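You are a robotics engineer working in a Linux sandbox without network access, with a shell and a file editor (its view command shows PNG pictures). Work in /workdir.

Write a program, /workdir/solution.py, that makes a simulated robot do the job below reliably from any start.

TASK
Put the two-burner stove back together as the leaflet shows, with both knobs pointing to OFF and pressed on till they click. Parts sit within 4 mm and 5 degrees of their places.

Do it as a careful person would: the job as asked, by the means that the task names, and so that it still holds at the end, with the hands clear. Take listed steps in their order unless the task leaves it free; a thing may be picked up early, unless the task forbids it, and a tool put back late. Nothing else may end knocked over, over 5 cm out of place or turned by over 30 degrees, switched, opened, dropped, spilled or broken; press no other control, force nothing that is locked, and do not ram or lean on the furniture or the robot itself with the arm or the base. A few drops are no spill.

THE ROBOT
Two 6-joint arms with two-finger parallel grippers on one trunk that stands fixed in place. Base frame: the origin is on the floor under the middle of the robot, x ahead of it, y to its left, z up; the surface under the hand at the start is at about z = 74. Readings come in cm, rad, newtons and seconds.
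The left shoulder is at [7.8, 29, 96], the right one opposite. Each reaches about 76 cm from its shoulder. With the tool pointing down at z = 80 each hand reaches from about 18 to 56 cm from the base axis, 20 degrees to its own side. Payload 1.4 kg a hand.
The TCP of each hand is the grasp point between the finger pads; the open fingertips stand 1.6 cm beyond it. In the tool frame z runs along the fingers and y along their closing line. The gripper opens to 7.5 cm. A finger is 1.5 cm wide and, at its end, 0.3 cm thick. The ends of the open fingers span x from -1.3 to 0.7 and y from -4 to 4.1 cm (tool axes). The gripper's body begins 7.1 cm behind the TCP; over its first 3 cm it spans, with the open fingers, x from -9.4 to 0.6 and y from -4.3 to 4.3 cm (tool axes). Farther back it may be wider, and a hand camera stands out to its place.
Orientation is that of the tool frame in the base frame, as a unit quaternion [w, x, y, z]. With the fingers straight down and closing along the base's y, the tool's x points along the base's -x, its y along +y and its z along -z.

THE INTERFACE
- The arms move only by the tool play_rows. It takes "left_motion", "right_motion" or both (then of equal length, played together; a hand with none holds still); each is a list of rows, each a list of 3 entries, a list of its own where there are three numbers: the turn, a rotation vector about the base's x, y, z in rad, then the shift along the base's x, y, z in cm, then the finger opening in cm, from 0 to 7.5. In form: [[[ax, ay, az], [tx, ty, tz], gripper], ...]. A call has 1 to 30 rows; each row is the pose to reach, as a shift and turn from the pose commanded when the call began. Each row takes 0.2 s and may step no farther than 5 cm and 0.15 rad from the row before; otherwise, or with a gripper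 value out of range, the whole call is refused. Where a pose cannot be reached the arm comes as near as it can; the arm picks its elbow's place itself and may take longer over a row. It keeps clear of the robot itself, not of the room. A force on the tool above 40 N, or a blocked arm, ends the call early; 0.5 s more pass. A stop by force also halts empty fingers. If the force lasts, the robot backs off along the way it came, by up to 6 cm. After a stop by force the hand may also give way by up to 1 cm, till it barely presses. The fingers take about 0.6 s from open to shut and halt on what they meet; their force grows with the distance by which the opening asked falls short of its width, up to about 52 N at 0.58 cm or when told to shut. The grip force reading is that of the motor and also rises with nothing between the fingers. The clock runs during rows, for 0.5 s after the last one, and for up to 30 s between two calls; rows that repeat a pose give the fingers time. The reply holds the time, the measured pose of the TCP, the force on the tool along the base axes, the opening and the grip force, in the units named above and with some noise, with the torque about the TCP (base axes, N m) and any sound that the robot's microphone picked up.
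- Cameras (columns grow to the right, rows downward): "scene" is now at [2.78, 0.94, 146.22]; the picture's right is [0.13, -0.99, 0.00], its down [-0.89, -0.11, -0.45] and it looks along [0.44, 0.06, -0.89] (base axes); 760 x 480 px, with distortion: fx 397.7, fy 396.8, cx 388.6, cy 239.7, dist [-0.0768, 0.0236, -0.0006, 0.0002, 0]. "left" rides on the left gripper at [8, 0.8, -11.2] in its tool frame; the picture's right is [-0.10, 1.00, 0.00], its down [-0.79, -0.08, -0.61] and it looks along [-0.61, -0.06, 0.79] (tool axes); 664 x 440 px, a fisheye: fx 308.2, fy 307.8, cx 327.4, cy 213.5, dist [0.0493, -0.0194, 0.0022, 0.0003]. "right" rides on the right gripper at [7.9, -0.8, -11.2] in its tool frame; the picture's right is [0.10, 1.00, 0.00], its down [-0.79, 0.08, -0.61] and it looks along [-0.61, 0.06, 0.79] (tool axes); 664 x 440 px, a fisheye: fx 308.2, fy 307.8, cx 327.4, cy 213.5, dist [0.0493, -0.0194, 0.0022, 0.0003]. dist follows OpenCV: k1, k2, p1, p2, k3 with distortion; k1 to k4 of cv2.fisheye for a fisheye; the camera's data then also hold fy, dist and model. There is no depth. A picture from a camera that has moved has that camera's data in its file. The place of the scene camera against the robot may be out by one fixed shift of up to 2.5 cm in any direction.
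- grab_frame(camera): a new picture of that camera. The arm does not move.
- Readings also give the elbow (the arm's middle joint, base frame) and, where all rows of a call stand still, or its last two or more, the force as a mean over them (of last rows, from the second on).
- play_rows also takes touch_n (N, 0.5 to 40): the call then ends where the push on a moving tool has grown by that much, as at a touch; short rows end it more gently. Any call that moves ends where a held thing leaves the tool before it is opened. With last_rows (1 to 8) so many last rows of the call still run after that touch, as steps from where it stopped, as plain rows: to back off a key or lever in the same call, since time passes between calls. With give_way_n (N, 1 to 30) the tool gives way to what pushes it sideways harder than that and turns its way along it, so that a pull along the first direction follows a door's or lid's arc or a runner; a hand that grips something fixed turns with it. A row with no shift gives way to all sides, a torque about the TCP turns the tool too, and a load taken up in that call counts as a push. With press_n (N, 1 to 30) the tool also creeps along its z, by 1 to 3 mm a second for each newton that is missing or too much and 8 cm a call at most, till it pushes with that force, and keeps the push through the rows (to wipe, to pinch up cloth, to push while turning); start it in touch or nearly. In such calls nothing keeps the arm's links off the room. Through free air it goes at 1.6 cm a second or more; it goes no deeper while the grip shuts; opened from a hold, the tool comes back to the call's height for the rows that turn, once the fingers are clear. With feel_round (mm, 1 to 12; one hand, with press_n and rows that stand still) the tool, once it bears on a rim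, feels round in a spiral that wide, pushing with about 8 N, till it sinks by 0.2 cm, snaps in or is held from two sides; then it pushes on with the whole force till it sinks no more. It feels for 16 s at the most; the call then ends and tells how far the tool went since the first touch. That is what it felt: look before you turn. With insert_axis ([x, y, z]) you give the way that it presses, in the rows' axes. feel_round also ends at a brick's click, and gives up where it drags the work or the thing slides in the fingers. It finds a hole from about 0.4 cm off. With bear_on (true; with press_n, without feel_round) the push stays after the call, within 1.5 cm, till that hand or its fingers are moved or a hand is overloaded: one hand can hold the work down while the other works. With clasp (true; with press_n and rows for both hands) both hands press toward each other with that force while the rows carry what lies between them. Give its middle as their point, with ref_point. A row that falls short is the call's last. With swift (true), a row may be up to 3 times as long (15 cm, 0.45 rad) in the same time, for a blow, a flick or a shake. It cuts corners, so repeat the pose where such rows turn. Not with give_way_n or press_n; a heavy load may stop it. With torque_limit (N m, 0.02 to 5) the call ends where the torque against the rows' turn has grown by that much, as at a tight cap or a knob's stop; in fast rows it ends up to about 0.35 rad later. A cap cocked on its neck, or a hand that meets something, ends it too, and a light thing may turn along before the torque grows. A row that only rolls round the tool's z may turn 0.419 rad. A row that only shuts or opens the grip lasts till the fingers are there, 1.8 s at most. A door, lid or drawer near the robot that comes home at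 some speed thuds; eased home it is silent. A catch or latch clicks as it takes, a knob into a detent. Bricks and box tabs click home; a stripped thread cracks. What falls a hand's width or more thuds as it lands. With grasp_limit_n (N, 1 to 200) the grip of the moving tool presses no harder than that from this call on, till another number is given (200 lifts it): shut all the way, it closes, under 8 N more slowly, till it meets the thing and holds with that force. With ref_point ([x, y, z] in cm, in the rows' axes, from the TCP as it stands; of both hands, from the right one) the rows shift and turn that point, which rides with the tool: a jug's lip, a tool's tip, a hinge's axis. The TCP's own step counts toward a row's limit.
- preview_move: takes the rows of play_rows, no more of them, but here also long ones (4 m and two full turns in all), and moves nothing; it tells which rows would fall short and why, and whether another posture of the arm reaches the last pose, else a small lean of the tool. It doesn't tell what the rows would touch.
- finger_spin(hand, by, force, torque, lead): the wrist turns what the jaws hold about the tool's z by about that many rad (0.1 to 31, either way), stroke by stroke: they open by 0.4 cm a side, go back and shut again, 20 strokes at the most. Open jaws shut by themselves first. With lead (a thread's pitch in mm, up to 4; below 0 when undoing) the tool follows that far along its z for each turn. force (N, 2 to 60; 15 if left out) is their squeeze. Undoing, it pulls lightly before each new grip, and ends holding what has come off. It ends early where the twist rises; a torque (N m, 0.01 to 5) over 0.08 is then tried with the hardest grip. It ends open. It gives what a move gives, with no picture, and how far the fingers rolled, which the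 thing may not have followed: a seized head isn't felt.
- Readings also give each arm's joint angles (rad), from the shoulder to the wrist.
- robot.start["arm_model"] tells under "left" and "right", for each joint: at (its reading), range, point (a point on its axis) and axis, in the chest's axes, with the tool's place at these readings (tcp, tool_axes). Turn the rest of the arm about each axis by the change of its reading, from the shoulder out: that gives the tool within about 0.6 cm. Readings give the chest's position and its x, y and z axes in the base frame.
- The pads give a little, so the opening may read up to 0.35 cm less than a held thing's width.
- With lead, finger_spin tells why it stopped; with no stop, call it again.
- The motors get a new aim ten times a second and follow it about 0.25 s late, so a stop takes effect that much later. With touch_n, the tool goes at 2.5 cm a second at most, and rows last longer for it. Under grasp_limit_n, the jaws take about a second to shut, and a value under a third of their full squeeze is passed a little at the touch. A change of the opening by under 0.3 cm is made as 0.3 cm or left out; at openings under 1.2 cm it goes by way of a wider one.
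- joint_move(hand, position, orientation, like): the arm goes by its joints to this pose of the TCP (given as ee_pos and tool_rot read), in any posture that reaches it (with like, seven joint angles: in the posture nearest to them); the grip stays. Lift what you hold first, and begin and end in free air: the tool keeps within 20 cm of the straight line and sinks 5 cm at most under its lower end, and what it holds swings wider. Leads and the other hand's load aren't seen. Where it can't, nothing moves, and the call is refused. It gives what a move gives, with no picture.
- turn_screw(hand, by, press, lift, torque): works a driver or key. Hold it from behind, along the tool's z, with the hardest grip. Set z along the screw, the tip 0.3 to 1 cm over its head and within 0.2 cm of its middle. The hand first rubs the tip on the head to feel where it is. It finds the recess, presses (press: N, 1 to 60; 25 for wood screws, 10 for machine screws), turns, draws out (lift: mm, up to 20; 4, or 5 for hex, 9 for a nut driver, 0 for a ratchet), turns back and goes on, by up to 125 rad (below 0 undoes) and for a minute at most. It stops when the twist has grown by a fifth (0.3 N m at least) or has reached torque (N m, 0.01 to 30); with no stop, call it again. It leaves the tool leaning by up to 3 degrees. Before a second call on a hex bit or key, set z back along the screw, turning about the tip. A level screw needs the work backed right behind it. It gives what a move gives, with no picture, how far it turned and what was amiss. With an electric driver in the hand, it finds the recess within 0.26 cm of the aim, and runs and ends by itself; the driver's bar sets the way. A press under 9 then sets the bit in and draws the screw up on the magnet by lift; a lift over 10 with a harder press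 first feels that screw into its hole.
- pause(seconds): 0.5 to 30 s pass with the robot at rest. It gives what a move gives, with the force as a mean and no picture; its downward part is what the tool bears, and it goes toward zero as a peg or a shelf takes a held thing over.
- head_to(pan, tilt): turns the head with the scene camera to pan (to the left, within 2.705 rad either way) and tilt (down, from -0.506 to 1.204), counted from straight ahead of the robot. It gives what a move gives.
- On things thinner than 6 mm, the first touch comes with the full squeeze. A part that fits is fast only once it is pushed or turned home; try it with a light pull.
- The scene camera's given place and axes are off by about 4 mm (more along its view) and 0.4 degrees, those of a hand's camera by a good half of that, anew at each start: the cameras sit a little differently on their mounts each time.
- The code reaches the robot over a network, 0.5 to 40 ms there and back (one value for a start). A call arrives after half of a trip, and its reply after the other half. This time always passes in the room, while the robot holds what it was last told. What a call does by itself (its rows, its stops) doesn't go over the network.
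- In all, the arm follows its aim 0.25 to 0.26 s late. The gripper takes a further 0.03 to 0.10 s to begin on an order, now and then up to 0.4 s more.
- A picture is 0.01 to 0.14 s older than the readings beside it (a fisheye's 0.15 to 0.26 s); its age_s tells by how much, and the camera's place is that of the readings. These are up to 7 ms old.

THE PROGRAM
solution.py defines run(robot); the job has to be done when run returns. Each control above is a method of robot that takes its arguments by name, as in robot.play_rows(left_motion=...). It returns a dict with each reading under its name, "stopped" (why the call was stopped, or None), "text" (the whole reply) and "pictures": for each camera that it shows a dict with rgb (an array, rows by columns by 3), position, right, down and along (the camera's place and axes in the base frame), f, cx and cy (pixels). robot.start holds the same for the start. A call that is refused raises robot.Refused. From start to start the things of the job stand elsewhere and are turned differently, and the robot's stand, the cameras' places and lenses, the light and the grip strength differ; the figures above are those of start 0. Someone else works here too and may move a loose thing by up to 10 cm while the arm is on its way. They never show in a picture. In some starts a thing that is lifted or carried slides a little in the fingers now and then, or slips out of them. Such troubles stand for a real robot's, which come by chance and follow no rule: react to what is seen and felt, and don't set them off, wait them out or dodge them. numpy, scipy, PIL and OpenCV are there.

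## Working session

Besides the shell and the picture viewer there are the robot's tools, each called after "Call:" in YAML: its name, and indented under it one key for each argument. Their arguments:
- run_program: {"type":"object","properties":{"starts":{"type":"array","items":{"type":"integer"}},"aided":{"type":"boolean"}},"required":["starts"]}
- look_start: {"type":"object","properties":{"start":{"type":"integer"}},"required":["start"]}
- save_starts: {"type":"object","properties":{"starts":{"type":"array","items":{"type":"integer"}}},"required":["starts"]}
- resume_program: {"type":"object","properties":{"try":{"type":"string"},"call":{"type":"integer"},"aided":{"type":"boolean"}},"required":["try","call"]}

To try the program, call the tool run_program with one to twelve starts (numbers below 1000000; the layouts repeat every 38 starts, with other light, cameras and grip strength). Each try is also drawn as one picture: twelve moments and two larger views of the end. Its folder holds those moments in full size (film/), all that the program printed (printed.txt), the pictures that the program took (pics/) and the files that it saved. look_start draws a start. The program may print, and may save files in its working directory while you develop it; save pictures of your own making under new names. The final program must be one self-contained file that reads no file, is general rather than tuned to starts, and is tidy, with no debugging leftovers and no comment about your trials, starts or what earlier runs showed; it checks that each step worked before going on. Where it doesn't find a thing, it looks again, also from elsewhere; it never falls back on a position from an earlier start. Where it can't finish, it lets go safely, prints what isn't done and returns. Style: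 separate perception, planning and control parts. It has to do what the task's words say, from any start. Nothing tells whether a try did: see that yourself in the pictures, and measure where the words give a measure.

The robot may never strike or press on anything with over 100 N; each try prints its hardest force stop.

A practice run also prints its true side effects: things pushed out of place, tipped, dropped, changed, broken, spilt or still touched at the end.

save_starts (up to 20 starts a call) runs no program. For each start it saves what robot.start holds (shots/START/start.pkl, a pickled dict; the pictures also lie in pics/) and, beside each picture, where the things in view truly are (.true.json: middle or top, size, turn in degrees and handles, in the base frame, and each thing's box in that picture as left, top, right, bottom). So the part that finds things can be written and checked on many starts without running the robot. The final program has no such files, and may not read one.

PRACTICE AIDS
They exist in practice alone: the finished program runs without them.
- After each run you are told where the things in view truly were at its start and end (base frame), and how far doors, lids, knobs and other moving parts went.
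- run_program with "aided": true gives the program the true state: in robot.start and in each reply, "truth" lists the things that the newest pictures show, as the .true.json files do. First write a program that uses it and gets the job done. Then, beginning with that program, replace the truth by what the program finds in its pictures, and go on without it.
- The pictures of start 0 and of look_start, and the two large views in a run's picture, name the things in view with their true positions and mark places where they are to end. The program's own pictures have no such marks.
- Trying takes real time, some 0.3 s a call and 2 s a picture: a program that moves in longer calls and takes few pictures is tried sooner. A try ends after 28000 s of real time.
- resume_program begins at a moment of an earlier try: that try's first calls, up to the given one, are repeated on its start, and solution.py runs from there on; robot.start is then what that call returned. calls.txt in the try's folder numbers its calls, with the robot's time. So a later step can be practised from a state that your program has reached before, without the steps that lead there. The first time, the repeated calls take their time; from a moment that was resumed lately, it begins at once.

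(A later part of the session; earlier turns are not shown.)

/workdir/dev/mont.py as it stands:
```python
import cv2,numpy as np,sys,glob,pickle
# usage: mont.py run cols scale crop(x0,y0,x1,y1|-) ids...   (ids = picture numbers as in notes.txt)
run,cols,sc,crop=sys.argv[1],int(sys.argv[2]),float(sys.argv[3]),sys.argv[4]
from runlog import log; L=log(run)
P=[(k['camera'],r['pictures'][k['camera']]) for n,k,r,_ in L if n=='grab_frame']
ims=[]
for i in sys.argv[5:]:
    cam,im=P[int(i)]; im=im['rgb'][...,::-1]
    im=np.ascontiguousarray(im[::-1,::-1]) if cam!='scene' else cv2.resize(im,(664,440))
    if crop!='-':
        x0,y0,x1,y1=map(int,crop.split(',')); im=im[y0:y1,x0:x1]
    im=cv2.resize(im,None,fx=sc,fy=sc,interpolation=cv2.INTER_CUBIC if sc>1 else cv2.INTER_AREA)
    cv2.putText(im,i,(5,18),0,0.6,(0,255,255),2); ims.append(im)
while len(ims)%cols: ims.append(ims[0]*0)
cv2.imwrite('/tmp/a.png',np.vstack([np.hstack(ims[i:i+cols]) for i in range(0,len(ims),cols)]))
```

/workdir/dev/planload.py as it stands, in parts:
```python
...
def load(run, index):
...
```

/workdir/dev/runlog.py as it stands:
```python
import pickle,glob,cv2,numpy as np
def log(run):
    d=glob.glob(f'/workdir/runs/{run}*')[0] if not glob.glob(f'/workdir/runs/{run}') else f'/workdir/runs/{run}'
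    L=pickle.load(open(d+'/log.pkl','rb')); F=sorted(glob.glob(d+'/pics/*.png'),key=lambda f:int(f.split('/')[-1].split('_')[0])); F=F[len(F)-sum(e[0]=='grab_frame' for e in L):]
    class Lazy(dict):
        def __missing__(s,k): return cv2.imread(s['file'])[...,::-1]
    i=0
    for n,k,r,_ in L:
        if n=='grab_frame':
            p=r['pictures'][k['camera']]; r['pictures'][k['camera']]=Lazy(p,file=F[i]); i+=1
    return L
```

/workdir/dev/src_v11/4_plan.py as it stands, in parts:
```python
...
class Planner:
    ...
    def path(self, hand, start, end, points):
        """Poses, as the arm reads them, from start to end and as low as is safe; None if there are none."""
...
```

```bash
cd /workdir/dev; cat /tmp/l.py; python /tmp/l.py 036_start232 282 313 left | cut -c1-200; grep "286,70" ../runs/036_start232/notes.txt | head -1 | cut -c1-700
```

```text
import pickle,sys,numpy as np
np.set_printoptions(precision=2,suppress=True,linewidth=200)
L=pickle.load(open('/workdir/runs/%s/log.pkl'%sys.argv[1],'rb'))
h=sys.argv[4]
for i in range(int(sys.argv[2]),min(len(L),int(sys.argv[3]))):
    n,k,r,_=L[i]
    if h+'_ee_pos' not in r: print(i+1,n); continue
    m=k.get(h+'_motion')
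    print(i+1,n,len(m) if m else '', np.array(m[-1][1]) if m else '', {a:b for a,b in k.items() if 'motion' not in a}, '->',np.array(r[h+'_ee_pos']), np.array(r[h+'_joint angles']) if h+'_joint angles' in r else np.array(r.get(h+'_joint_angles',[])), np.array(r[h+'_contact_force']), r[h+'_gripper_width'])
283 play_rows 7 [-1.81 -9.04  1.32] {} -> [ 46.02 -12.2   91.39] [ 0.81  1.    0.    0.66  0.93  1.56 -0.09] [-4.5  4.7 -2. ] 4.81
284 pause   {'seconds': 0.5} -> [ 46.03 -12.19  91.41] [ 0.81  1.    0.    0.66  0.93  1.56 -0.09] [-2.1  1.8  0.3] 4.81
285 grab_frame
286 play_rows 7 [ 1.25 -1.07 -5.67] {} -> [ 46.45 -12.5   87.7 ] [ 0.81  1.22  0.    0.36  1.07  1.56 -0.09] [ 2.7 -3.3 -1.6] 4.81
287 play_rows 4 [-1.38  1.45  2.  ] {} -> [ 45.69 -11.62  90.73] [ 0.81  0.98  0.    0.71  0.91  1.56 -0.09] [-6.   6.  -1.8] 4.81
288 play_rows 30 [-4.06 40.48 -5.77] {} -> [41.13 29.07 84.39] [ 0.06  0.15  0.    2.3   0.14  1.64 -0.01] [ 1.7 -0.1 -2.3] 4.81
289 play_rows 6 [-1.85  4.99 -5.78] {} -> [39.4  33.95 78.79] [-0.08  0.28  0.    2.44 -0.13  1.66  0.02] [ 1.6 -0.1 -0.6] 4.81
290 play_rows 6 [ 0.08  0.12 -1.99] {} -> [39.47 34.08 76.84] [-0.08  0.36  0.    2.45 -0.22  1.66  0.02] [-0.1  0.   1.6] 4.81
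291 play_rows 6 [-0.27  0.32 -0.64] {} -> [39.16 34.41 76.13] [-0.09  0.38  0.    2.45 -0.22  1.66  0.01] [-2.4 -0.2  1.3] 4.81
292 play_rows 3 [-0.01  0.   -1.28] {'touch_n': 12} -> [39.57 34.48 75.15] [-0.1   0.43  0.    2.46 -0.29  1.65  0.01] [-2.9 -2.1  7.8] 4.81
293 play_rows 1 [0. 0. 0.] {} -> [39.46 34.4  74.94] [-0.09  0.43  0.    2.45 -0.29  1.65  0.01] [-1.4 -0.3  1.4] 6.21
294 play_rows 2 [0.   0.   1.85] {} -> [39.41 34.4  76.68] [-0.1   0.36  0.    2.45 -0.21  1.65  0.01] [ 0.6  0.  -3.4] 6.21
295 play_rows 3 [0. 0. 3.] {} -> [39.38 34.42 79.66] [-0.1   0.25  0.    2.42 -0.07  1.65  0.01] [ 0.3  0.  -1.2] 6.21
296 play_rows 24 [-25.97  13.16  19.91] {} -> [13.36 47.58 99.6 ] [-1.18 -0.17  0.    1.92  1.36  1.57  0.02] [-0.2 -2.4 -2.2] 6.21
297 head_to   {'pan': 0.0, 'tilt': 1.0} -> [13.36 47.59 99.61] [-1.18 -0.17  0.    1.91  1.36  1.57  0.02] [ 0.4 -2.1 -1.6] 6.21
298 grab_frame
299 play_rows 18 [ 26.87 -13.46 -16.95] {} -> [40.21 34.13 82.73] [-0.13  0.63  0.    1.62  0.95  1.55  0.  ] [-4.4  0.   0.8] 6.59
300 pause   {'seconds': 0.5} -> [40.23 34.14 82.73] [-0.13  0.63  0.    1.62  0.95  1.55  0.  ] [-2.2  0.7  1.1] 6.59
301 grab_frame
302 play_rows 7 [ 0.01  0.37 -4.22] {} -> [40.29 34.47 78.62] [-0.14  0.73  0.    1.64  0.85  1.55 -0.  ] [-1.2 -0.1  1.2] 6.59
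303 play_rows 1 [0. 0. 0.] {} -> [40.28 34.51 78.61] [-0.14  0.73  0.    1.64  0.85  1.55 -0.  ] [-0.6 -0.8  0.2] 7.51
304 play_rows 2 [0.22 0.07 1.99] {} -> [40.48 34.56 80.3 ] [-0.14  0.71  0.    1.61  0.91  1.55 -0.  ] [ 0.1 -0.6 -2.3] 7.51
305 play_rows 3 [0. 0. 3.] {} -> [40.49 34.55 83.23] [-0.14  0.66  0.    1.57  1.    1.55 -0.  ] [-0.2  0.7 -1.6] 7.51
306 play_rows 23 [-27.1   13.02  16.19] {} -> [13.4  47.7  99.59] [-1.18 -0.17  0.    1.91  1.37  1.57  0.02] [ 0.  -2.  -1.5] 7.51
307 head_to   {'pan': 0.0, 'tilt': 1.0} -> [13.4  47.71 99.59] [-1.18 -0.17  0.    1.91  1.37  1.57  0.02] [-0.3 -2.1 -1.9] 7.51
308 grab_frame
309 play_rows 18 [ 26.89 -13.77 -16.55] {} -> [40.18 33.85 83.12] [-0.17  0.61  0.    1.64  0.96  1.57  0.48] [-3.1  0.5  0.7] 6.59
310 pause   {'seconds': 0.5} -> [40.19 33.85 83.12] [-0.17  0.61  0.    1.64  0.96  1.57  0.48] [-2.8 -0.2  1. ] 6.59
311 grab_frame
312 play_rows 7 [-0.15  0.39 -4.65] {} -> [40.17 34.27 78.58] [-0.18  0.71  0.    1.68  0.83  1.56  0.47] [ 0.  -0.5  1.1] 6.59
313 play_rows 1 [0. 0. 0.] {} -> [40.16 34.27 78.58] [-0.18  0.71  0.    1.68  0.83  1.57  0.47] [-0.4 -0.2  0.5] 7.51
[286,70]    !! play_rows  ["left hand out of reach, approached as far as the arm can: row 2 (row 2: the arm can't take that pose from this posture; short by 1.1 cm and 0.017 rad)"]
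```

```bash
cd /workdir/dev; python /tmp/l.py 036_start244 94 105 right | cut -c1-200; python mont.py 036_start244 3 0.8 - 24 25 26; grep -h -B1 -A14 "== large burner cup right rest cost .* tilt 45" ../runs/0{22,23,24,26,32,33,34,35,36}*/notes.txt | grep "== large burner cup right\|grip width" | cut -c1-100
```

```text
95 pause   {'seconds': 0.5} -> [ 70.79 -30.    84.24] [-0.09  1.    0.    1.2   0.13  1.5   1.49] [-0.6  0.2  0.8] 1.98
96 grab_frame
97 play_rows 7 [ 0.66 -0.87 -4.39] {} -> [ 71.65 -30.99  79.75] [-0.1   1.12  0.    1.16  0.03  1.5   1.48] [-6.8  0.7  1.4] 1.98
98 play_rows 6 [-0.05  0.11 -0.25] {} -> [ 71.66 -30.87  79.55] [-0.1   1.13  0.    1.15  0.04  1.5   1.48] [-5.4  1.2  1.4] 1.98
99 pause   {'seconds': 0.5} -> [ 71.66 -30.87  79.56] [-0.1   1.13  0.    1.15  0.04  1.5   1.48] [-5.8  0.9  1.3] 1.98
100 grab_frame
101 play_rows 6 [ 0.02  0.36 -0.04] {} -> [ 71.72 -30.59  79.56] [-0.09  1.13  0.    1.13  0.07  1.5   1.48] [-6.4 -0.5  1.7] 1.98
102 play_rows 9 [ 3.46  0.09 -2.53] {'touch_n': 12} -> [ 75.16 -30.4   77.03] [-0.09  1.37  0.    0.75  0.2   1.5   1.49] [-8.6  0.1  2.1] 1.98
103 play_rows 1 [0. 0. 0.] {} -> [ 75.13 -30.45  76.92] [-0.09  1.38  0.    0.74  0.21  1.5   1.49] [-7.6  1.   1.7] 0.0
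104 play_rows 1 [0. 0. 0.] {} -> [ 75.14 -30.44  76.96] [-0.09  1.38  0.    0.74  0.21  1.5   1.49] [ 1.1  0.1 -0.6] 1.39
105 play_rows 2 [-1.45 -0.02  1.37] {} -> [ 73.53 -30.34  77.81] [-0.09  1.26  0.    0.94  0.14  1.5   1.49] [ 8.1 -1.7 -2.8] 1.39
[92,22] == large burner cup right rest cost 6.78 tilt 45.00 w 1.18 0 yaws 0.04 120.14
[103,24]   grip width 1.12 1.18
[90,22] == large burner cup right rest cost 6.46 tilt 45.00 w 1.18 0 yaws 44.95 104.62
[100,24]   grip width 1.12 1.18
[92,22] == large burner cup right rest cost 6.51 tilt 45.00 w 1.18 0 yaws 30.04 106.24
[102,24]   grip width 1.10 1.18
[92,22] == large burner cup right rest cost 6.86 tilt 45.00 w 1.18 0 yaws 30.20 104.74
[102,24]   grip width 1.15 1.18
[106,26] == large burner cup right rest cost 11.32 tilt 45.00 w 1.18 1.50 yaws -0.12 104.54
[116,28]   grip width 0.00 1.18
[97,23] == large burner cup right rest cost 10.50 tilt 45.00 w 1.18 0 yaws 0.01 -26.72
[107,25]   grip width 1.15 1.18
[102,24] == large burner cup right rest cost 6.68 tilt 45.00 w 1.18 0 yaws 45.59 104.58
[111,26]   grip width 1.14 1.18
[96,22] == large burner cup right rest cost 6.76 tilt 45.00 w 1.18 0 yaws 30.02 104.65
[106,24]   grip width 1.11 1.18
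[98,24] == large burner cup right rest cost 12.20 tilt 45.00 w 1.18 1.50 yaws -0.02 104.98
[108,26]   grip width 1.17 1.18
[122,27] == large burner cup right rest cost 11.84 tilt 45.00 w 1.18 1.50 yaws -0.02 104.98
[132,29]   grip width 0.46 1.18
[139,30] == large burner cup right rest cost 9.21 tilt 45.00 w 1.18 0 yaws 15.05 -0.02
[115,27] == large burner cup right rest cost 6.80 tilt 45.00 w 1.18 0 yaws 0.02 119.96
[126,29]   grip width 0.66 1.18
[90,22] == large burner cup right rest cost 6.92 tilt 45.00 w 1.18 0 yaws 30.37 104.72
[103,24]   grip width 1.12 1.18
[115,28] == large burner cup right rest cost 11.42 tilt 45.00 w 1.18 0.80 yaws 0.01 105.24
[124,30]   grip width 1.15 1.18
[92,22] == large burner cup right rest cost 6.80 tilt 45.00 w 1.18 0 yaws 0.00 119.98
[105,24]   grip width 1.07 1.18
[92,22] == large burner cup right rest cost 10.13 tilt 45.00 w 1.18 0 yaws 0.03 -26.79
[102,24]   grip width 1.11 1.18
[94,22] == large burner cup right rest cost 6.80 tilt 45.00 w 1.18 0 yaws 0.02 120.28
[105,24]   grip width 1.08 1.18
[92,22] == large burner cup right rest cost 10.36 tilt 45.00 w 1.18 0 yaws -15.01 104.64
[96,23] == large burner cup right rest cost 13.58 tilt 45.00 w 1.18 2.20 yaws 14.99 -0.36
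[107,25]   grip width 0.00 1.18
[95,24] == large burner cup right rest cost 6.84 tilt 45.00 w 1.18 0 yaws 0.01 105.06
[99,25] == large burner cup right rest cost 6.97 tilt 45.00 w 1.18 0 yaws 0.01 -14.94
[111,27]   grip width 1.11 1.18
[91,22] == large burner cup right rest cost 6.75 tilt 45.00 w 1.18 0 yaws 30.01 104.51
[103,24]   grip width 1.13 1.18
[93,23] == large burner cup right rest cost 11.35 tilt 45.00 w 1.18 1.50 yaws -0.02 104.88
[103,25]   grip width 0.00 1.18
```

View /tmp/a.png

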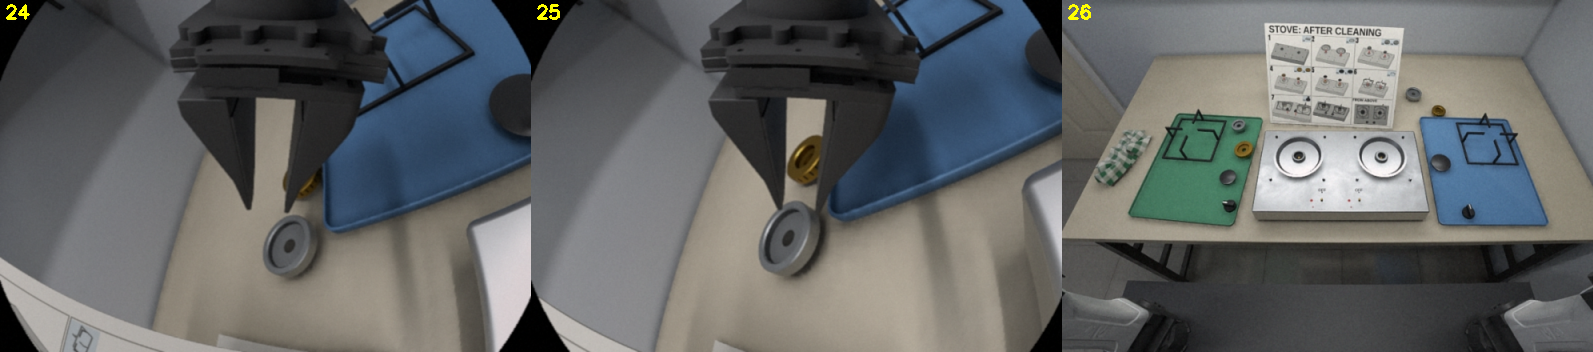

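```bash
cd /workdir/dev; cat > /tmp/g.py <<'E'
import pickle,glob,os,numpy as np
R=[]
for d in sorted(sum((glob.glob(f'/workdir/runs/{b}_start*') for b in ('024','026','032','033','034','035','036')),[])):
    L=pickle.load(open(d+'/log.pkl','rb')); aim={}
    for i,(n,k,r,_) in enumerate(L):
        if n!='play_rows': continue
        h='left' if 'left_motion' in k else 'right'; m=k[h+'_motion']; z=r[h+'_ee_pos'][2]
        stop=r['stopped'] or 'out of reach' in r['text']
        if stop: aim[h]=z; continue
        if h not in aim:
            aim[h]=99.0 if abs(r[h+'_ee_pos'][0]-13)<2 else None
            if aim[h] is None: del aim[h]
            continue
        aim[h]+=m[-1][1][2]
        if len(k)==1 and 6<=len(m)<=9:
            s=np.diff(np.array([row[1] for row in m[-5:]]),axis=0)
            if np.abs(s-s[0]).max()<0.05 and s[0,2]<-0.1: R.append((os.path.basename(d),i+1,z-aim[h],r[h+'_contact_force'][2]))
g=np.array([r[2:] for r in R]); print(len(R),np.percentile(g,[0,0.1,1,50,99,99.9,100],axis=0).round(2).T)
import collections
for r in R:
    if (r[2]>0.62 and 'start232' not in r[0]) or r[3]>6: print(r[0],r[1],'%.2f %.1f'%r[2:])
print([round(r[2],2) for r in R if 'start232' in r[0]])
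E
python /tmp/g.py | tail -50
```

```text
5672 [[-1.19 -1.11 -0.8   0.06  0.38  1.31  1.82]
 [-3.8  -3.03 -2.3   0.8   2.6  25.17 31.2 ]]
032_start115 348 0.98 25.1
032_start115 349 1.39 31.2
032_start115 350 1.50 26.2
032_start115 351 1.48 30.5
032_start115 352 1.33 10.3
032_start115 356 1.00 13.6
032_start115 357 1.08 18.4
032_start115 358 1.12 23.1
032_start115 359 1.15 22.9
032_start115 360 1.26 23.6
032_start115 363 1.24 23.4
032_start115 364 1.26 25.5
032_start115 365 1.28 25.0
032_start115 366 1.30 25.3
032_start115 367 1.30 25.4
032_start115 378 0.06 7.6
032_start162 88 0.75 4.2
032_start162 89 1.06 7.6
032_start162 90 1.56 9.8
032_start162 91 1.82 11.5
033_start162 160 0.45 6.8
[0.05, 0.04, -0.13, -0.02, -0.03, -0.1, -0.15, 0.23, 0.17, 0.29, 0.12, 0.09, 0.18, 0.15, 0.12, 0.19, -0.02, 0.11, 0.08, 0.19, 0.17, 0.01, 0.09, 0.21, 0.18, 0.2, 0.17, 0.04, -0.04, 0.03, 0.04, -0.03, 0.67, 0.61, 0.8, 0.77, 0.83, 0.68, 0.81, 0.75, 0.83, 0.7, 0.8, 0.78, 0.78, 0.74, 0.75, 0.85, 0.74, 0.77, 0.79, 0.8, 0.87, 0.81]
```

```bash
cd /workdir/dev; grep -v "survey\|tray\|scene" ../runs/036_start233/notes.txt | cut -c1-150 | awk '/== large burner cap/{f=1} f' | awk '!/candidate/ || $(NF-3)>0.55' | head -130
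```

```text
[230,56] == large burner cap right rest cost 1.01 tilt 0.00 w 6.20 0.00 yaws -0.01 44.05
[233,57]   candidate large burner cap Cap [ 44.86 -23.93  74.82] 0.82 1.00 1.26 0.00
[233,57]   seen [ 0.    0.   -0.   -0.22  0.39 -0.02]
[236,58]   follow Cap [-0.32  0.5  -0.    0.04  0.04 -0.03] 0.76 1.00
[236,58]   seen [ 0.    0.   -0.   -0.18  0.43 -0.05]
[238,58]   at it [ 0.12 -0.31 -0.   -0.02  0.    0.04]
[239,58]   grip width 6.08 6.20
[242,59]       T large burner cap [45.0, -24.6, 77.6] 0
[242,59]   follow Cap [-0.3   0.58 -0.    0.06  0.04 -0.06] 0.68 0.71
[242,59]   in hand [-0.3   0.58  0.    0.05  0.04 -0.06]
[245,60]       T large burner cap [35.3, -4.1, 83.4] 0
[245,60]   follow Cap [-0.39  0.1  -0.02  0.05 -0.11  0.  ] 0.66 0.72
[245,60]   stove [-0.03  0.05 -0.18  0.08 -0.14 -0.08] 0.73 0.23
[252,61]       T large burner cap [35.2, -4.0, 80.8] 0
[252,61]   stove [ 0.02  0.02 -0.01 -0.02  0.01 -0.01] 0.81 0.21
[252,61]   candidate large burner cap Cap [35.38 -3.17 80.73] 0.86 1.00 0.60 0.00
[252,61] == large burner cap left final cost 0.80 tilt 8.00 w 6.20 0.00 yaws -45.00 -15.95
[258,62]   candidate large burner cap Cap [35.55 -3.2  80.84] 0.85 1.00 0.65 0.00
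[258,62]   seen [ 0.    0.   -0.    0.17 -0.03  0.11]
[261,63]   follow Cap [ 0.28  0.54  0.    0.04 -0.   -0.04] 0.87 1.00
[261,63]   seen [ 0.    0.    0.    0.21 -0.03  0.07]
[263,63]   at it [-0.24 -0.18  0.16  0.05 -0.06  0.1 ]
[264,63]   grip width 6.08 6.20
[267,64]   follow Cap [ 0.85  0.52  0.   -0.08  0.1  -0.07] 0.71 0.73
[267,64]   in hand [ 0.85  0.52 -0.   -0.08  0.1  -0.07]
[270,65]       T large burner cap [47.6, 19.8, 90.3] 1
[270,65]   follow Cap [-0.33  0.37  0.01 -0.02  0.01  0.01] 0.80 0.72
[270,65]   stove [-0.    0.04 -0.02 -0.02 -0.03  0.01] 0.68 0.59
[273,66]       T large burner cap [47.7, 19.8, 84.7] 1
[273,66]   follow Cap [ 0.12  0.42 -0.   -0.03  0.01  0.01] 0.76 0.73
[273,66]   stove [-0.06 -0.02  0.01  0.02  0.03  0.07] 0.62 0.46
[273,66]   servo [ 0.21 -0.51 -0.21 -0.03  0.01 -0.11]
[276,67]       T large burner cap [47.6, 19.9, 83.6] 0
[276,67]   follow Cap [ 0.62  0.78 -0.01 -0.04  0.02  0.05] 0.50 0.73
[276,67]   stove [-0.02 -0.03  0.03  0.03  0.03  0.03] 0.63 0.45
[276,67]   down [-0.22  0.25 -0.11 -0.04  0.03  0.02] [1.4, -0.7, 4.9]
[281,68]   stove [ 0.02  0.03  0.02 -0.02  0.01 -0.07] 0.66 0.54
[281,68]   follow Cap [ 0.22  0.59 -0.   -0.1   0.04 -0.  ] 0.50 1.00
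[287,70]   candidate large burner cap Cap [48.35 20.62 81.22] 0.58 0.10 8.42 0.00
[301,75]   candidate large burner cap Cap [ 65.44 -29.93  75.42] 0.77 1.00 45.82 0.00
[308,77]   candidate large burner cap Cap [48.24 20.75 83.32] 0.56 0.74 1.35 0.00
[314,79]   candidate large burner cap Cap [67.28 46.15 75.83] 0.76 1.00 44.02 0.00
[318,80]   candidate large burner cap Cap [ 65.6  -30.04  75.3 ] 0.76 1.00 51.79 0.00
[325,82]   candidate large burner cap Cap [50.48 22.65 81.55] 0.82 0.41 1.69 0.00
[325,82] == large burner cap left final cost 3.20 tilt 8.00 w 6.20 0.00 yaws 30.02 -15.95
[328,83]   stove [-0.05  0.   -0.03  0.08 -0.03  0.1 ] 0.43 0.36
[328,83]   candidate large burner cap Cap [47.77 20.67 83.38] 0.79 0.99 2.20 0.00
[328,83]   candidate large burner cap Cap [47.77 20.67 83.36] 0.79 0.99 2.76 0.00
[328,83]   candidate large burner cap Cap [47.76 20.67 83.39] 0.79 1.00 1.73 0.00
[328,83]   candidate large burner cap Cap [49.4  21.29 80.75] 0.61 0.32 2.30 0.00
[328,83] SETBACK it isn't where it was 7.49
[340,86] no route for large burner cap [50.31 22.   81.02]
[346,88]   candidate large burner cap Cap [48.18 20.7  81.29] 0.65 0.12 0.25 0.00
[346,88] == large burner cap left final cost 4.89 tilt 8.00 w 6.20 0.00 yaws 59.37 14.05
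[349,89]   candidate large burner cap Overturned [49.47 21.61 80.68] 0.61 0.16 1.21 0.00
[349,89]   candidate large burner cap Overturned [49.89 22.07 81.82] 0.58 0.26 32.83 0.00
[349,89]   candidate large burner cap Overturned [49.53 21.78 80.64] 0.81 0.12 5.97 0.00
[349,89]   candidate large burner cap Overturned [48.34 21.57 81.45] 0.67 0.26 18.34 0.00
[349,89]   candidate large burner cap Overturned [49.49 21.65 80.64] 0.62 0.16 1.78 0.00
[349,89]   candidate large burner cap Cap [47.76 20.76 83.28] 0.82 0.93 3.40 0.00
[349,89]   candidate large burner cap Cap [48.81 21.73 80.75] 0.56 0.38 3.55 0.00
[349,89]   candidate large burner cap Cap [47.77 20.77 83.27] 0.82 0.92 3.75 0.00
[349,89]   candidate large burner cap Cap [49.08 21.89 80.94] 0.80 0.51 20.15 0.00
[349,89]   seen [-4.17 12.01 -2.02 -1.12 -0.13 -0.4 ]
[349,89] == large burner cap left final cost 5.98 tilt 32.00 w 6.20 0.00 yaws 59.37 -15.95
[352,90]   seen [ 10.68 -12.06   1.89  -0.68   0.2    0.77]
[352,90] == large burner cap left final cost 6.14 tilt 36.00 w 6.20 0.00 yaws -90.63 14.05
[356,91]   candidate large burner cap Overturned [46.87 16.06 81.88] 0.58 0.27 6.32 0.00
[356,91]   candidate large burner cap Overturned [46.89 16.13 82.09] 0.57 0.25 7.30 0.00
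[356,91]   candidate large burner cap Overturned [46.98 16.58 82.15] 0.60 0.25 6.17 0.00
[356,91]   candidate large burner cap Cap [47.13 16.93 82.13] 0.64 0.59 6.26 0.00
[356,91]   seen [10.48  3.58  0.6  -1.27 -5.16  0.42]
[360,92] == large burner cap left final cost 2.29 tilt 8.00 w 6.20 0.00 yaws -120.63 -45.95
[364,93]   candidate large burner cap Overturned [47.03 20.06 82.08] 0.56 0.23 3.90 0.00
[364,93]   candidate large burner cap Overturned [46.81 19.83 82.25] 0.75 0.26 18.87 0.00
[364,93]   candidate large burner cap Overturned [47.08 20.1  82.23] 0.56 0.24 4.12 0.00
[364,93]   candidate large burner cap Cap [47.75 20.5  83.38] 0.84 0.84 1.33 0.00
[364,93]   candidate large burner cap Cap [47.63 20.4  83.12] 0.75 0.70 4.50 0.00
[364,93]   candidate large burner cap Cap [47.59 20.37 83.02] 0.74 0.67 3.85 0.00
[364,93]   candidate large burner cap Cap [47.75 20.5  83.38] 0.84 0.84 1.50 0.00
[364,93]   candidate large burner cap Cap [47.17 20.04 82.37] 0.73 0.58 15.79 0.00
[364,93]   candidate large burner cap Cap [47.64 20.41 83.16] 0.75 0.71 4.61 0.00
[364,93]   candidate large burner cap Cap [47.75 20.5  83.38] 0.84 0.84 1.36 0.00
[364,93]   candidate large burner cap Cap [47.6  20.38 83.05] 0.75 0.69 4.05 0.00
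[364,93] SETBACK it isn't where it was 7.49
[374,95]   candidate large burner cap Overturned [50.29 20.2  82.02] 0.57 0.20 3.17 0.00
[374,95]   candidate large burner cap Cap [50.21 20.13 81.8 ] 0.63 0.45 8.49 0.00
[374,95]   candidate large burner cap Cap [46.77 18.17 80.63] 0.56 0.26 27.13 0.00
[374,95]   candidate large burner cap Cap [48.41 20.66 83.18] 0.58 0.52 2.04 0.00
[374,95]   candidate large burner cap Cap [49.73 20.56 82.24] 0.58 0.45 2.31 0.00
[377,96]   candidate large burner cap Overturned [49.85 21.93 81.05] 0.71 0.06 1.05 0.00
[377,96]   candidate large burner cap Cap [49.48 21.72 81.08] 0.64 0.10 0.76 0.00
[377,96] no route for large burner cap [47.26 17.83 81.35]
[383,98]   candidate large burner cap Cap [49.51 21.72 81.16] 0.57 0.14 0.93 0.00
[383,98] == large burner cap left final cost 6.57 tilt 21.00 w 6.20 0.00 yaws -121.23 -0.95
[387,99]   candidate large burner cap Overturned [47.65 20.04 82.47] 0.62 0.21 1.97 0.00
[387,99]   candidate large burner cap Overturned [47.32 20.41 81.61] 0.61 0.18 1.17 0.00
[387,99]   candidate large burner cap Overturned [47.18 20.33 81.04] 0.63 0.16 1.09 0.00
[387,99]   candidate large burner cap Overturned [47.66 19.72 82.45] 0.60 0.32 18.33 0.00
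[387,99]   candidate large burner cap Overturned [47.16 20.37 81.05] 0.66 0.18 8.90 0.00
[387,99]   candidate large burner cap Overturned [47.8  20.62 83.72] 0.56 0.98 1.47 0.02
[387,99]   candidate large burner cap Overturned [47.55 19.83 81.93] 0.61 0.19 1.66 0.00
[387,99]   candidate large burner cap Overturned [47.38 19.4  80.85] 0.57 0.17 1.43 0.00
[387,99]   candidate large burner cap Cap [47.68 20.46 82.93] 0.71 0.76 7.99 0.00
[387,99]   candidate large burner cap Cap [47.59 19.93 81.79] 0.62 0.37 2.08 0.00
[387,99]   candidate large burner cap Cap [47.26 20.4  81.02] 0.62 0.28 1.99 0.00
[387,99]   candidate large burner cap Cap [47.62 19.66 81.84] 0.80 0.48 20.73 0.00
[387,99]   candidate large burner cap Cap [47.68 20.45 82.9 ] 0.73 0.76 10.11 0.00
[387,99]   candidate large burner cap Cap [47.65 20.44 82.83] 0.71 0.74 7.14 0.00
[387,99]   candidate large burner cap Cap [47.64 20.03 82.05] 0.61 0.39 2.36 0.00
[387,99]   candidate large burner cap Cap [47.21 20.37 80.85] 0.61 0.28 1.64 0.00
[387,99] SETBACK it isn't where it was 7.49
[397,101]   candidate large burner cap Cap [48.48 20.64 81.36] 0.65 0.11 0.95 0.00
[397,101]   candidate large burner cap Cap [47.28 18.42 81.03] 0.57 0.34 23.15 0.00
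[397,101] == large burner cap left final cost 8.94 tilt 21.00 w 6.20 0.00 yaws -120.43 -30.95
[400,102]   candidate large burner cap Overturned [46.57 19.72 81.72] 0.67 0.25 22.22 0.00
[400,102]   candidate large burner cap Overturned [47.51 19.31 81.62] 0.66 0.23 17.61 0.00
[400,102]   candidate large burner cap Overturned [47.18 19.09 80.73] 0.61 0.15 12.89 0.00
[400,102]   candidate large burner cap Overturned [47.75 20.44 83.74] 0.56 0.97 1.06 0.04
[400,102]   candidate large burner cap Cap [47.58 20.31 83.  ] 0.71 0.66 4.27 0.00
[400,102]   candidate large burner cap Cap [47.51 20.21 82.96] 0.61 0.73 10.67 0.00
[400,102]   candidate large burner cap Cap [47.21 19.37 81.6 ] 0.64 0.54 22.93 0.00
[400,102]   seen [ 4.14 10.57  2.24 -0.08  0.95  0.57]
[400,102] == large burner cap left final cost 4.90 tilt 0.00 w 6.20 0.00 yaws -120.43 -75.95
[403,103]   candidate large burner cap Overturned [47.67 20.5  83.74] 0.61 1.00 1.58 0.02
[403,103]   candidate large burner cap Overturned [47.02 20.77 82.05] 0.63 0.23 1.87 0.00
[403,103]   candidate large burner cap Overturned [46.76 20.81 81.36] 0.56 0.22 0.96 0.00
[403,103]   candidate large burner cap Overturned [47.68 20.5  83.79] 0.58 0.98 1.36 0.01
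[403,103]   candidate large burner cap Overturned [47.03 20.77 82.07] 0.62 0.23 1.88 0.00
[403,103]   candidate large burner cap Cap [47.68 20.51 83.43] 0.92 0.93 0.70 0.00
```

```bash
cd /workdir/dev; ls; wc -l src/*; cat build.sh final.sh; cat src/0_head.py src/3_arm.py
```

```text
PG.pkl
PG2.pkl
ba.py
base.py
bias.py
build.sh
calbench.py
calcases.pkl
caltest.py
cam.py
cases.py
data.py
e1.py
e2.py
e3.py
e4.py
e5.py
e6.py
e7.py
e8.py
ed.py
exp1.py
exp2.py
exp3.py
exp4.py
exp5.py
exp6.py
final.py
final.sh
final_err.py
findtest.py
fingerba.py
fit.py
harness.py
kin.py
mont.py
n.sh
partba.py
parts.py
pathtest.py
planload.py
r.sh
replay.py
runlog.py
s.sh
slips.py
sol.py
sol_syn.py
spig.py
spig2.py
src
src_v1
src_v10
src_v11
src_v2
src_v3
src_v4
src_v5
src_v6
src_v7
src_v8
src_v9
surv.py
synth.py
t1.py
t2.py
t3.py
t4.py
tab.py
tail.py
truthworld.py
upto.py
waytest.py
    78 src/0_head.py
   326 src/1_shapes.py
   525 src/2_perception.py
   134 src/3_arm.py
   377 src/4_plan.py
   135 src/5_control.py
   458 src/6_task.py
  2033 total
#!/bin/bash
# build.sh [extra dev files] : sources + dev tail (+ extras) -> solution.py and dev/sol.py
cd /workdir/dev; cat src/[0-9]_*.py tail.py > sol.py; cat sol.py "$@" > ../solution.py; python -c "import sys; sys.path.insert(0,'/workdir'); import solution"
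#!/bin/bash
# final.sh : sources without notes -> dev/final.py
cd /workdir/dev; cat src/[0-9]_*.py | grep -v '^ *note(' > final.py; python -m pyflakes final.py 2>/dev/null; python -c "import final"; wc -l final.py
"""Reassemble the two-burner stove in the order of its leaflet.

Lengths are in cm and angles in rad. A pose is a 4 x 4 matrix. A part's frame lies in the
middle of its foot; the stove's lies in the middle of its top plate, with x toward OFF.
"""
from contextlib import suppress
from dataclasses import dataclass, field, replace
from functools import cache, partial
from itertools import compress, product

import cv2
import numpy as np
from numpy.linalg import inv, norm
from scipy.optimize import linear_sum_assignment
from scipy.spatial.transform import Rotation

DEG = np.pi / 180
AHEAD, ACROSS, UP = np.eye(3)
SIDE = {"left": 1, "right": -1}
OTHER = {"left": "right", "right": "left"}


def turn(vector):
    return Rotation.from_rotvec(vector).as_matrix()


def turn_of(matrix):
    return Rotation.from_matrix(matrix[:3, :3]).as_rotvec()


def pose(position=(0, 0, 0), rotation=np.eye(3)):
    result = np.eye(4)
    result[:3, :3], result[:3, 3] = rotation, position
    return result


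def upright(position, yaw=0.0):
    return pose(position, turn(UP * yaw))


def carried(frame, points):
    return np.asarray(points, float) @ frame[:3, :3].T + frame[:3, 3]


def yaw_of(frame):
    return np.arctan2(frame[1, 0] - frame[0, 1], frame[0, 0] + frame[1, 1])


def lean_of(frame):
    return np.arccos(np.clip(frame[2, 2], -1, 1))


def levelled(frame):
    return upright(frame[:3, 3], yaw_of(frame))


def wrapped(angle, period=2 * np.pi):
    return (angle + period / 2) % period - period / 2


def gap(start, end):
    """Turn and shift that lead from one pose to another, in the base's axes."""
    return np.r_[turn_of(end[:3, :3] @ start[:3, :3].T), end[:3, 3] - start[:3, 3]]


def apart(one, other):
    """The level distance between two poses."""
    return norm((one - other)[:2, 3])


def nudged(frame, step):
    return pose(frame[:3, 3] + step[3:], turn(step[:3]) @ frame[:3, :3])


def raised(frame, height):
    return pose(UP * height) @ frame


# ======================================================================================
# Planning: the arm
# ======================================================================================

SHOULDER_OFFSET, UPPER_ARM, FOREARM, ELBOW_BEND, WRIST, HAND, HAND_OFFSET = 2.0, 26.4, 25.22, 0.2406, 7.4, 16.65, 4.35
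LEAST_BEND = 0.32           # a straighter elbow adds hardly any reach and upsets the force reading
TRUNK_ZONE = 24.0           # nearer than this to the arm's base, the hand may meet the trunk
JOINT_LOW = np.array([-2.583, -1.536, ELBOW_BEND + LEAST_BEND, -1.536, 0.035, -2.059])
JOINT_HIGH = np.array([2.583, 2.059, 3.054, 1.536, 3.107, 2.059])
CONCESSIONS = sorted(product(np.arange(14) * 0.05, np.arange(-30, 31) * 0.5), key=lambda way: 40 * way[0] + abs(way[1]))


def arm_base(hand):
    return np.array([6.0, 30.0 * SIDE[hand], 96.0])


def bearing(hand, point):
    offset = point[:2] - arm_base(hand)[:2]
    return np.arctan2(offset[1], offset[0])


def tool_rotation(yaw, tilt=0.0, roll=0.0):
    """Fingers down, then tilted forward about their closing line, then yawed; roll is about the fingers."""
    return turn(UP * yaw) @ turn(-ACROSS * tilt) @ np.diag([-1.0, 1, -1]) @ turn(UP * roll)


def solve_arm(hand, tool):
    """The joint angles for a tool pose, and each joint's axis and a point on it."""
    x, z = tool[:3, 0], tool[:3, 2]
    wrist = tool[:3, 3] - HAND * z - HAND_OFFSET * x
    swing = bearing(hand, wrist)
    out, normal = np.array([np.cos(swing), np.sin(swing), 0]), np.array([-np.sin(swing), np.cos(swing), 0])
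    pitch = np.arctan2(z @ out, z[2]) % (2 * np.pi)
    link = out * np.sin(pitch) + UP * np.cos(pitch)
    shoulder, forearm_end = arm_base(hand) + SHOULDER_OFFSET * out, wrist - WRIST * link
    span = forearm_end - shoulder
    bend = np.arccos(np.clip((span @ span - UPPER_ARM ** 2 - FOREARM ** 2) / (2 * UPPER_ARM * FOREARM), -1, 1))
    lift = np.arctan2(span @ out, span[2]) - np.arctan2(FOREARM * np.sin(bend), UPPER_ARM + FOREARM * np.cos(bend))
    elbow, hinge = shoulder + UPPER_ARM * (out * np.sin(lift) + UP * np.cos(lift)), np.cross(normal, link)
    angles = np.array([swing, lift, bend + ELBOW_BEND, pitch - lift - bend - ELBOW_BEND,
                       np.pi / 2 + np.arcsin(np.clip(z @ normal, -1, 1)),
                       np.arctan2(x @ np.cross(z, hinge), x @ hinge)])
    return (angles, np.array([UP, normal, normal, normal, -hinge, z]),
            np.array([arm_base(hand), shoulder, elbow, forearm_end, wrist, wrist]))


def joint_margin(hand, tool):
    """How far the joint nearest to its limit is from it; not above 0 where the pose is out of reach."""
    angles = solve_arm(hand, tool)[0]
    return min((angles - JOINT_LOW).min(), (JOINT_HIGH - angles).min())


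def within_reach(hand, tool):
    """A pose shifted along the arm and tipped outward as little as keeps the joints off their limits."""
    outward = turn(UP * bearing(hand, tool[:3, 3])) @ AHEAD
    room = max(apart(tool, pose(arm_base(hand))) - TRUNK_ZONE, 0)
    options = (nudged(tool, np.r_[np.cross(outward, UP) * tip, outward * shift])
               for tip, shift in CONCESSIONS if -shift <= room)
    return next((option for option in options if joint_margin(hand, option) > 0.08), tool)


def in_the_open(hand, tool):
    """A pose with the fingers down, near the tool but clear of the table, the trunk and the leaflet."""
    spot = np.clip(tool[:3, 3], (32, -60, 95), (45, 60, 105))
    return within_reach(hand, pose(spot, tool_rotation(bearing(hand, spot))))


def weight_torques(axes, points, tool):
    """Roughly what the arm's own weight puts on each joint, in N m."""
    loads = [(points[2], 1.2, 2), (points[3], 1.0, 3), (points[4], 0.4, 5), (carried(tool, -10 * UP), 0.9, 6)]
    return sum(0.0981 * mass * (axes * np.cross(UP, place - points)).sum(1) * (np.arange(6) < joints)
               for place, mass, joints in loads)


class Calibration:
    """Relates the pose that an arm reads to the pose where its tool truly is, by a Kalman filter.

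    The unknowns are six joint offsets, how far each joint gives under load, a turn and a shift of
    the tool on the wrist, the same against the room, and the same near the newest sighting only.
    """
    PRIOR = np.r_[np.array([0.55, 0.2, 0.3, 2.5, 1.7, 2.6]) * DEG, np.array([0.01, 0.01, 0.03, 0.07, 0.14, 0.01]) * DEG,
                  np.repeat([0.15 * DEG, 0.15, 0.5 * DEG, 1.1, 0.2 * DEG, 0.12], 3)]
    USUAL_GIVE = np.array([0, 0.05, 0, 0.5, 0.41, 0]) * DEG
    USUAL_TORQUES = np.array([0, 9.65, 4.97, -0.38, 0, 0])

    def __init__(self, hand):
        self.hand, self.sighted_at = hand, np.eye(4)
        self.errors, self.covariance = np.r_[np.zeros(6), self.USUAL_GIVE, np.zeros(18)], np.diag(self.PRIOR ** 2)

    def influence(self, reading):
        _, axes, points = solve_arm(self.hand, reading)
        joints = np.c_[axes, np.cross(axes, reading[:3, 3] - points)].T
        return np.c_[joints, joints * (weight_torques(axes, points, reading) - self.USUAL_TORQUES),
                     np.kron(np.eye(2), reading[:3, :3]), np.eye(6), np.eye(6)]

    def lasting(self, reading):
        """For each unknown, the share of it that still holds at this reading."""
        step = gap(self.sighted_at, reading)
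        return np.r_[np.ones(24), np.full(6, 0.96 * np.exp(-(norm(step[:3]) / 0.7) ** 2 - (norm(step[3:]) / 22) ** 2))]

    @property
    def base(self):
        """The robot's base frame in the room."""
        return pose(self.errors[21:24])

    def error_at(self, reading):
        return self.influence(reading) @ (self.lasting(reading) * self.errors)

    def covariance_at(self, reading):
        lasting = self.lasting(reading)
        return np.outer(lasting, lasting) * self.covariance + np.diag((1 - lasting ** 2) * self.PRIOR ** 2)

    def true_pose(self, reading):
        return nudged(reading, self.error_at(reading))

    def doubt(self, reading):
        """The covariance of true_pose."""
        influence = self.influence(reading)
        return influence @ self.covariance_at(reading) @ influence.T

    def reading_for(self, true):
        reading = true
        for _ in range(3):
            reading = nudged(true, -self.error_at(reading))
        return reading

    def learn(self, reading, true, doubt_left):
        """Take in a pose that was fitted to a picture, beginning with true_pose and its doubt."""
        covariance, doubt = self.covariance_at(reading), self.doubt(reading)
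        gain = covariance @ self.influence(reading).T @ inv(doubt)
        self.errors = self.lasting(reading) * self.errors + gain @ (gap(reading, true) - self.error_at(reading))
        self.covariance, self.sighted_at = covariance - gain @ (doubt - doubt_left) @ gain.T, reading
```

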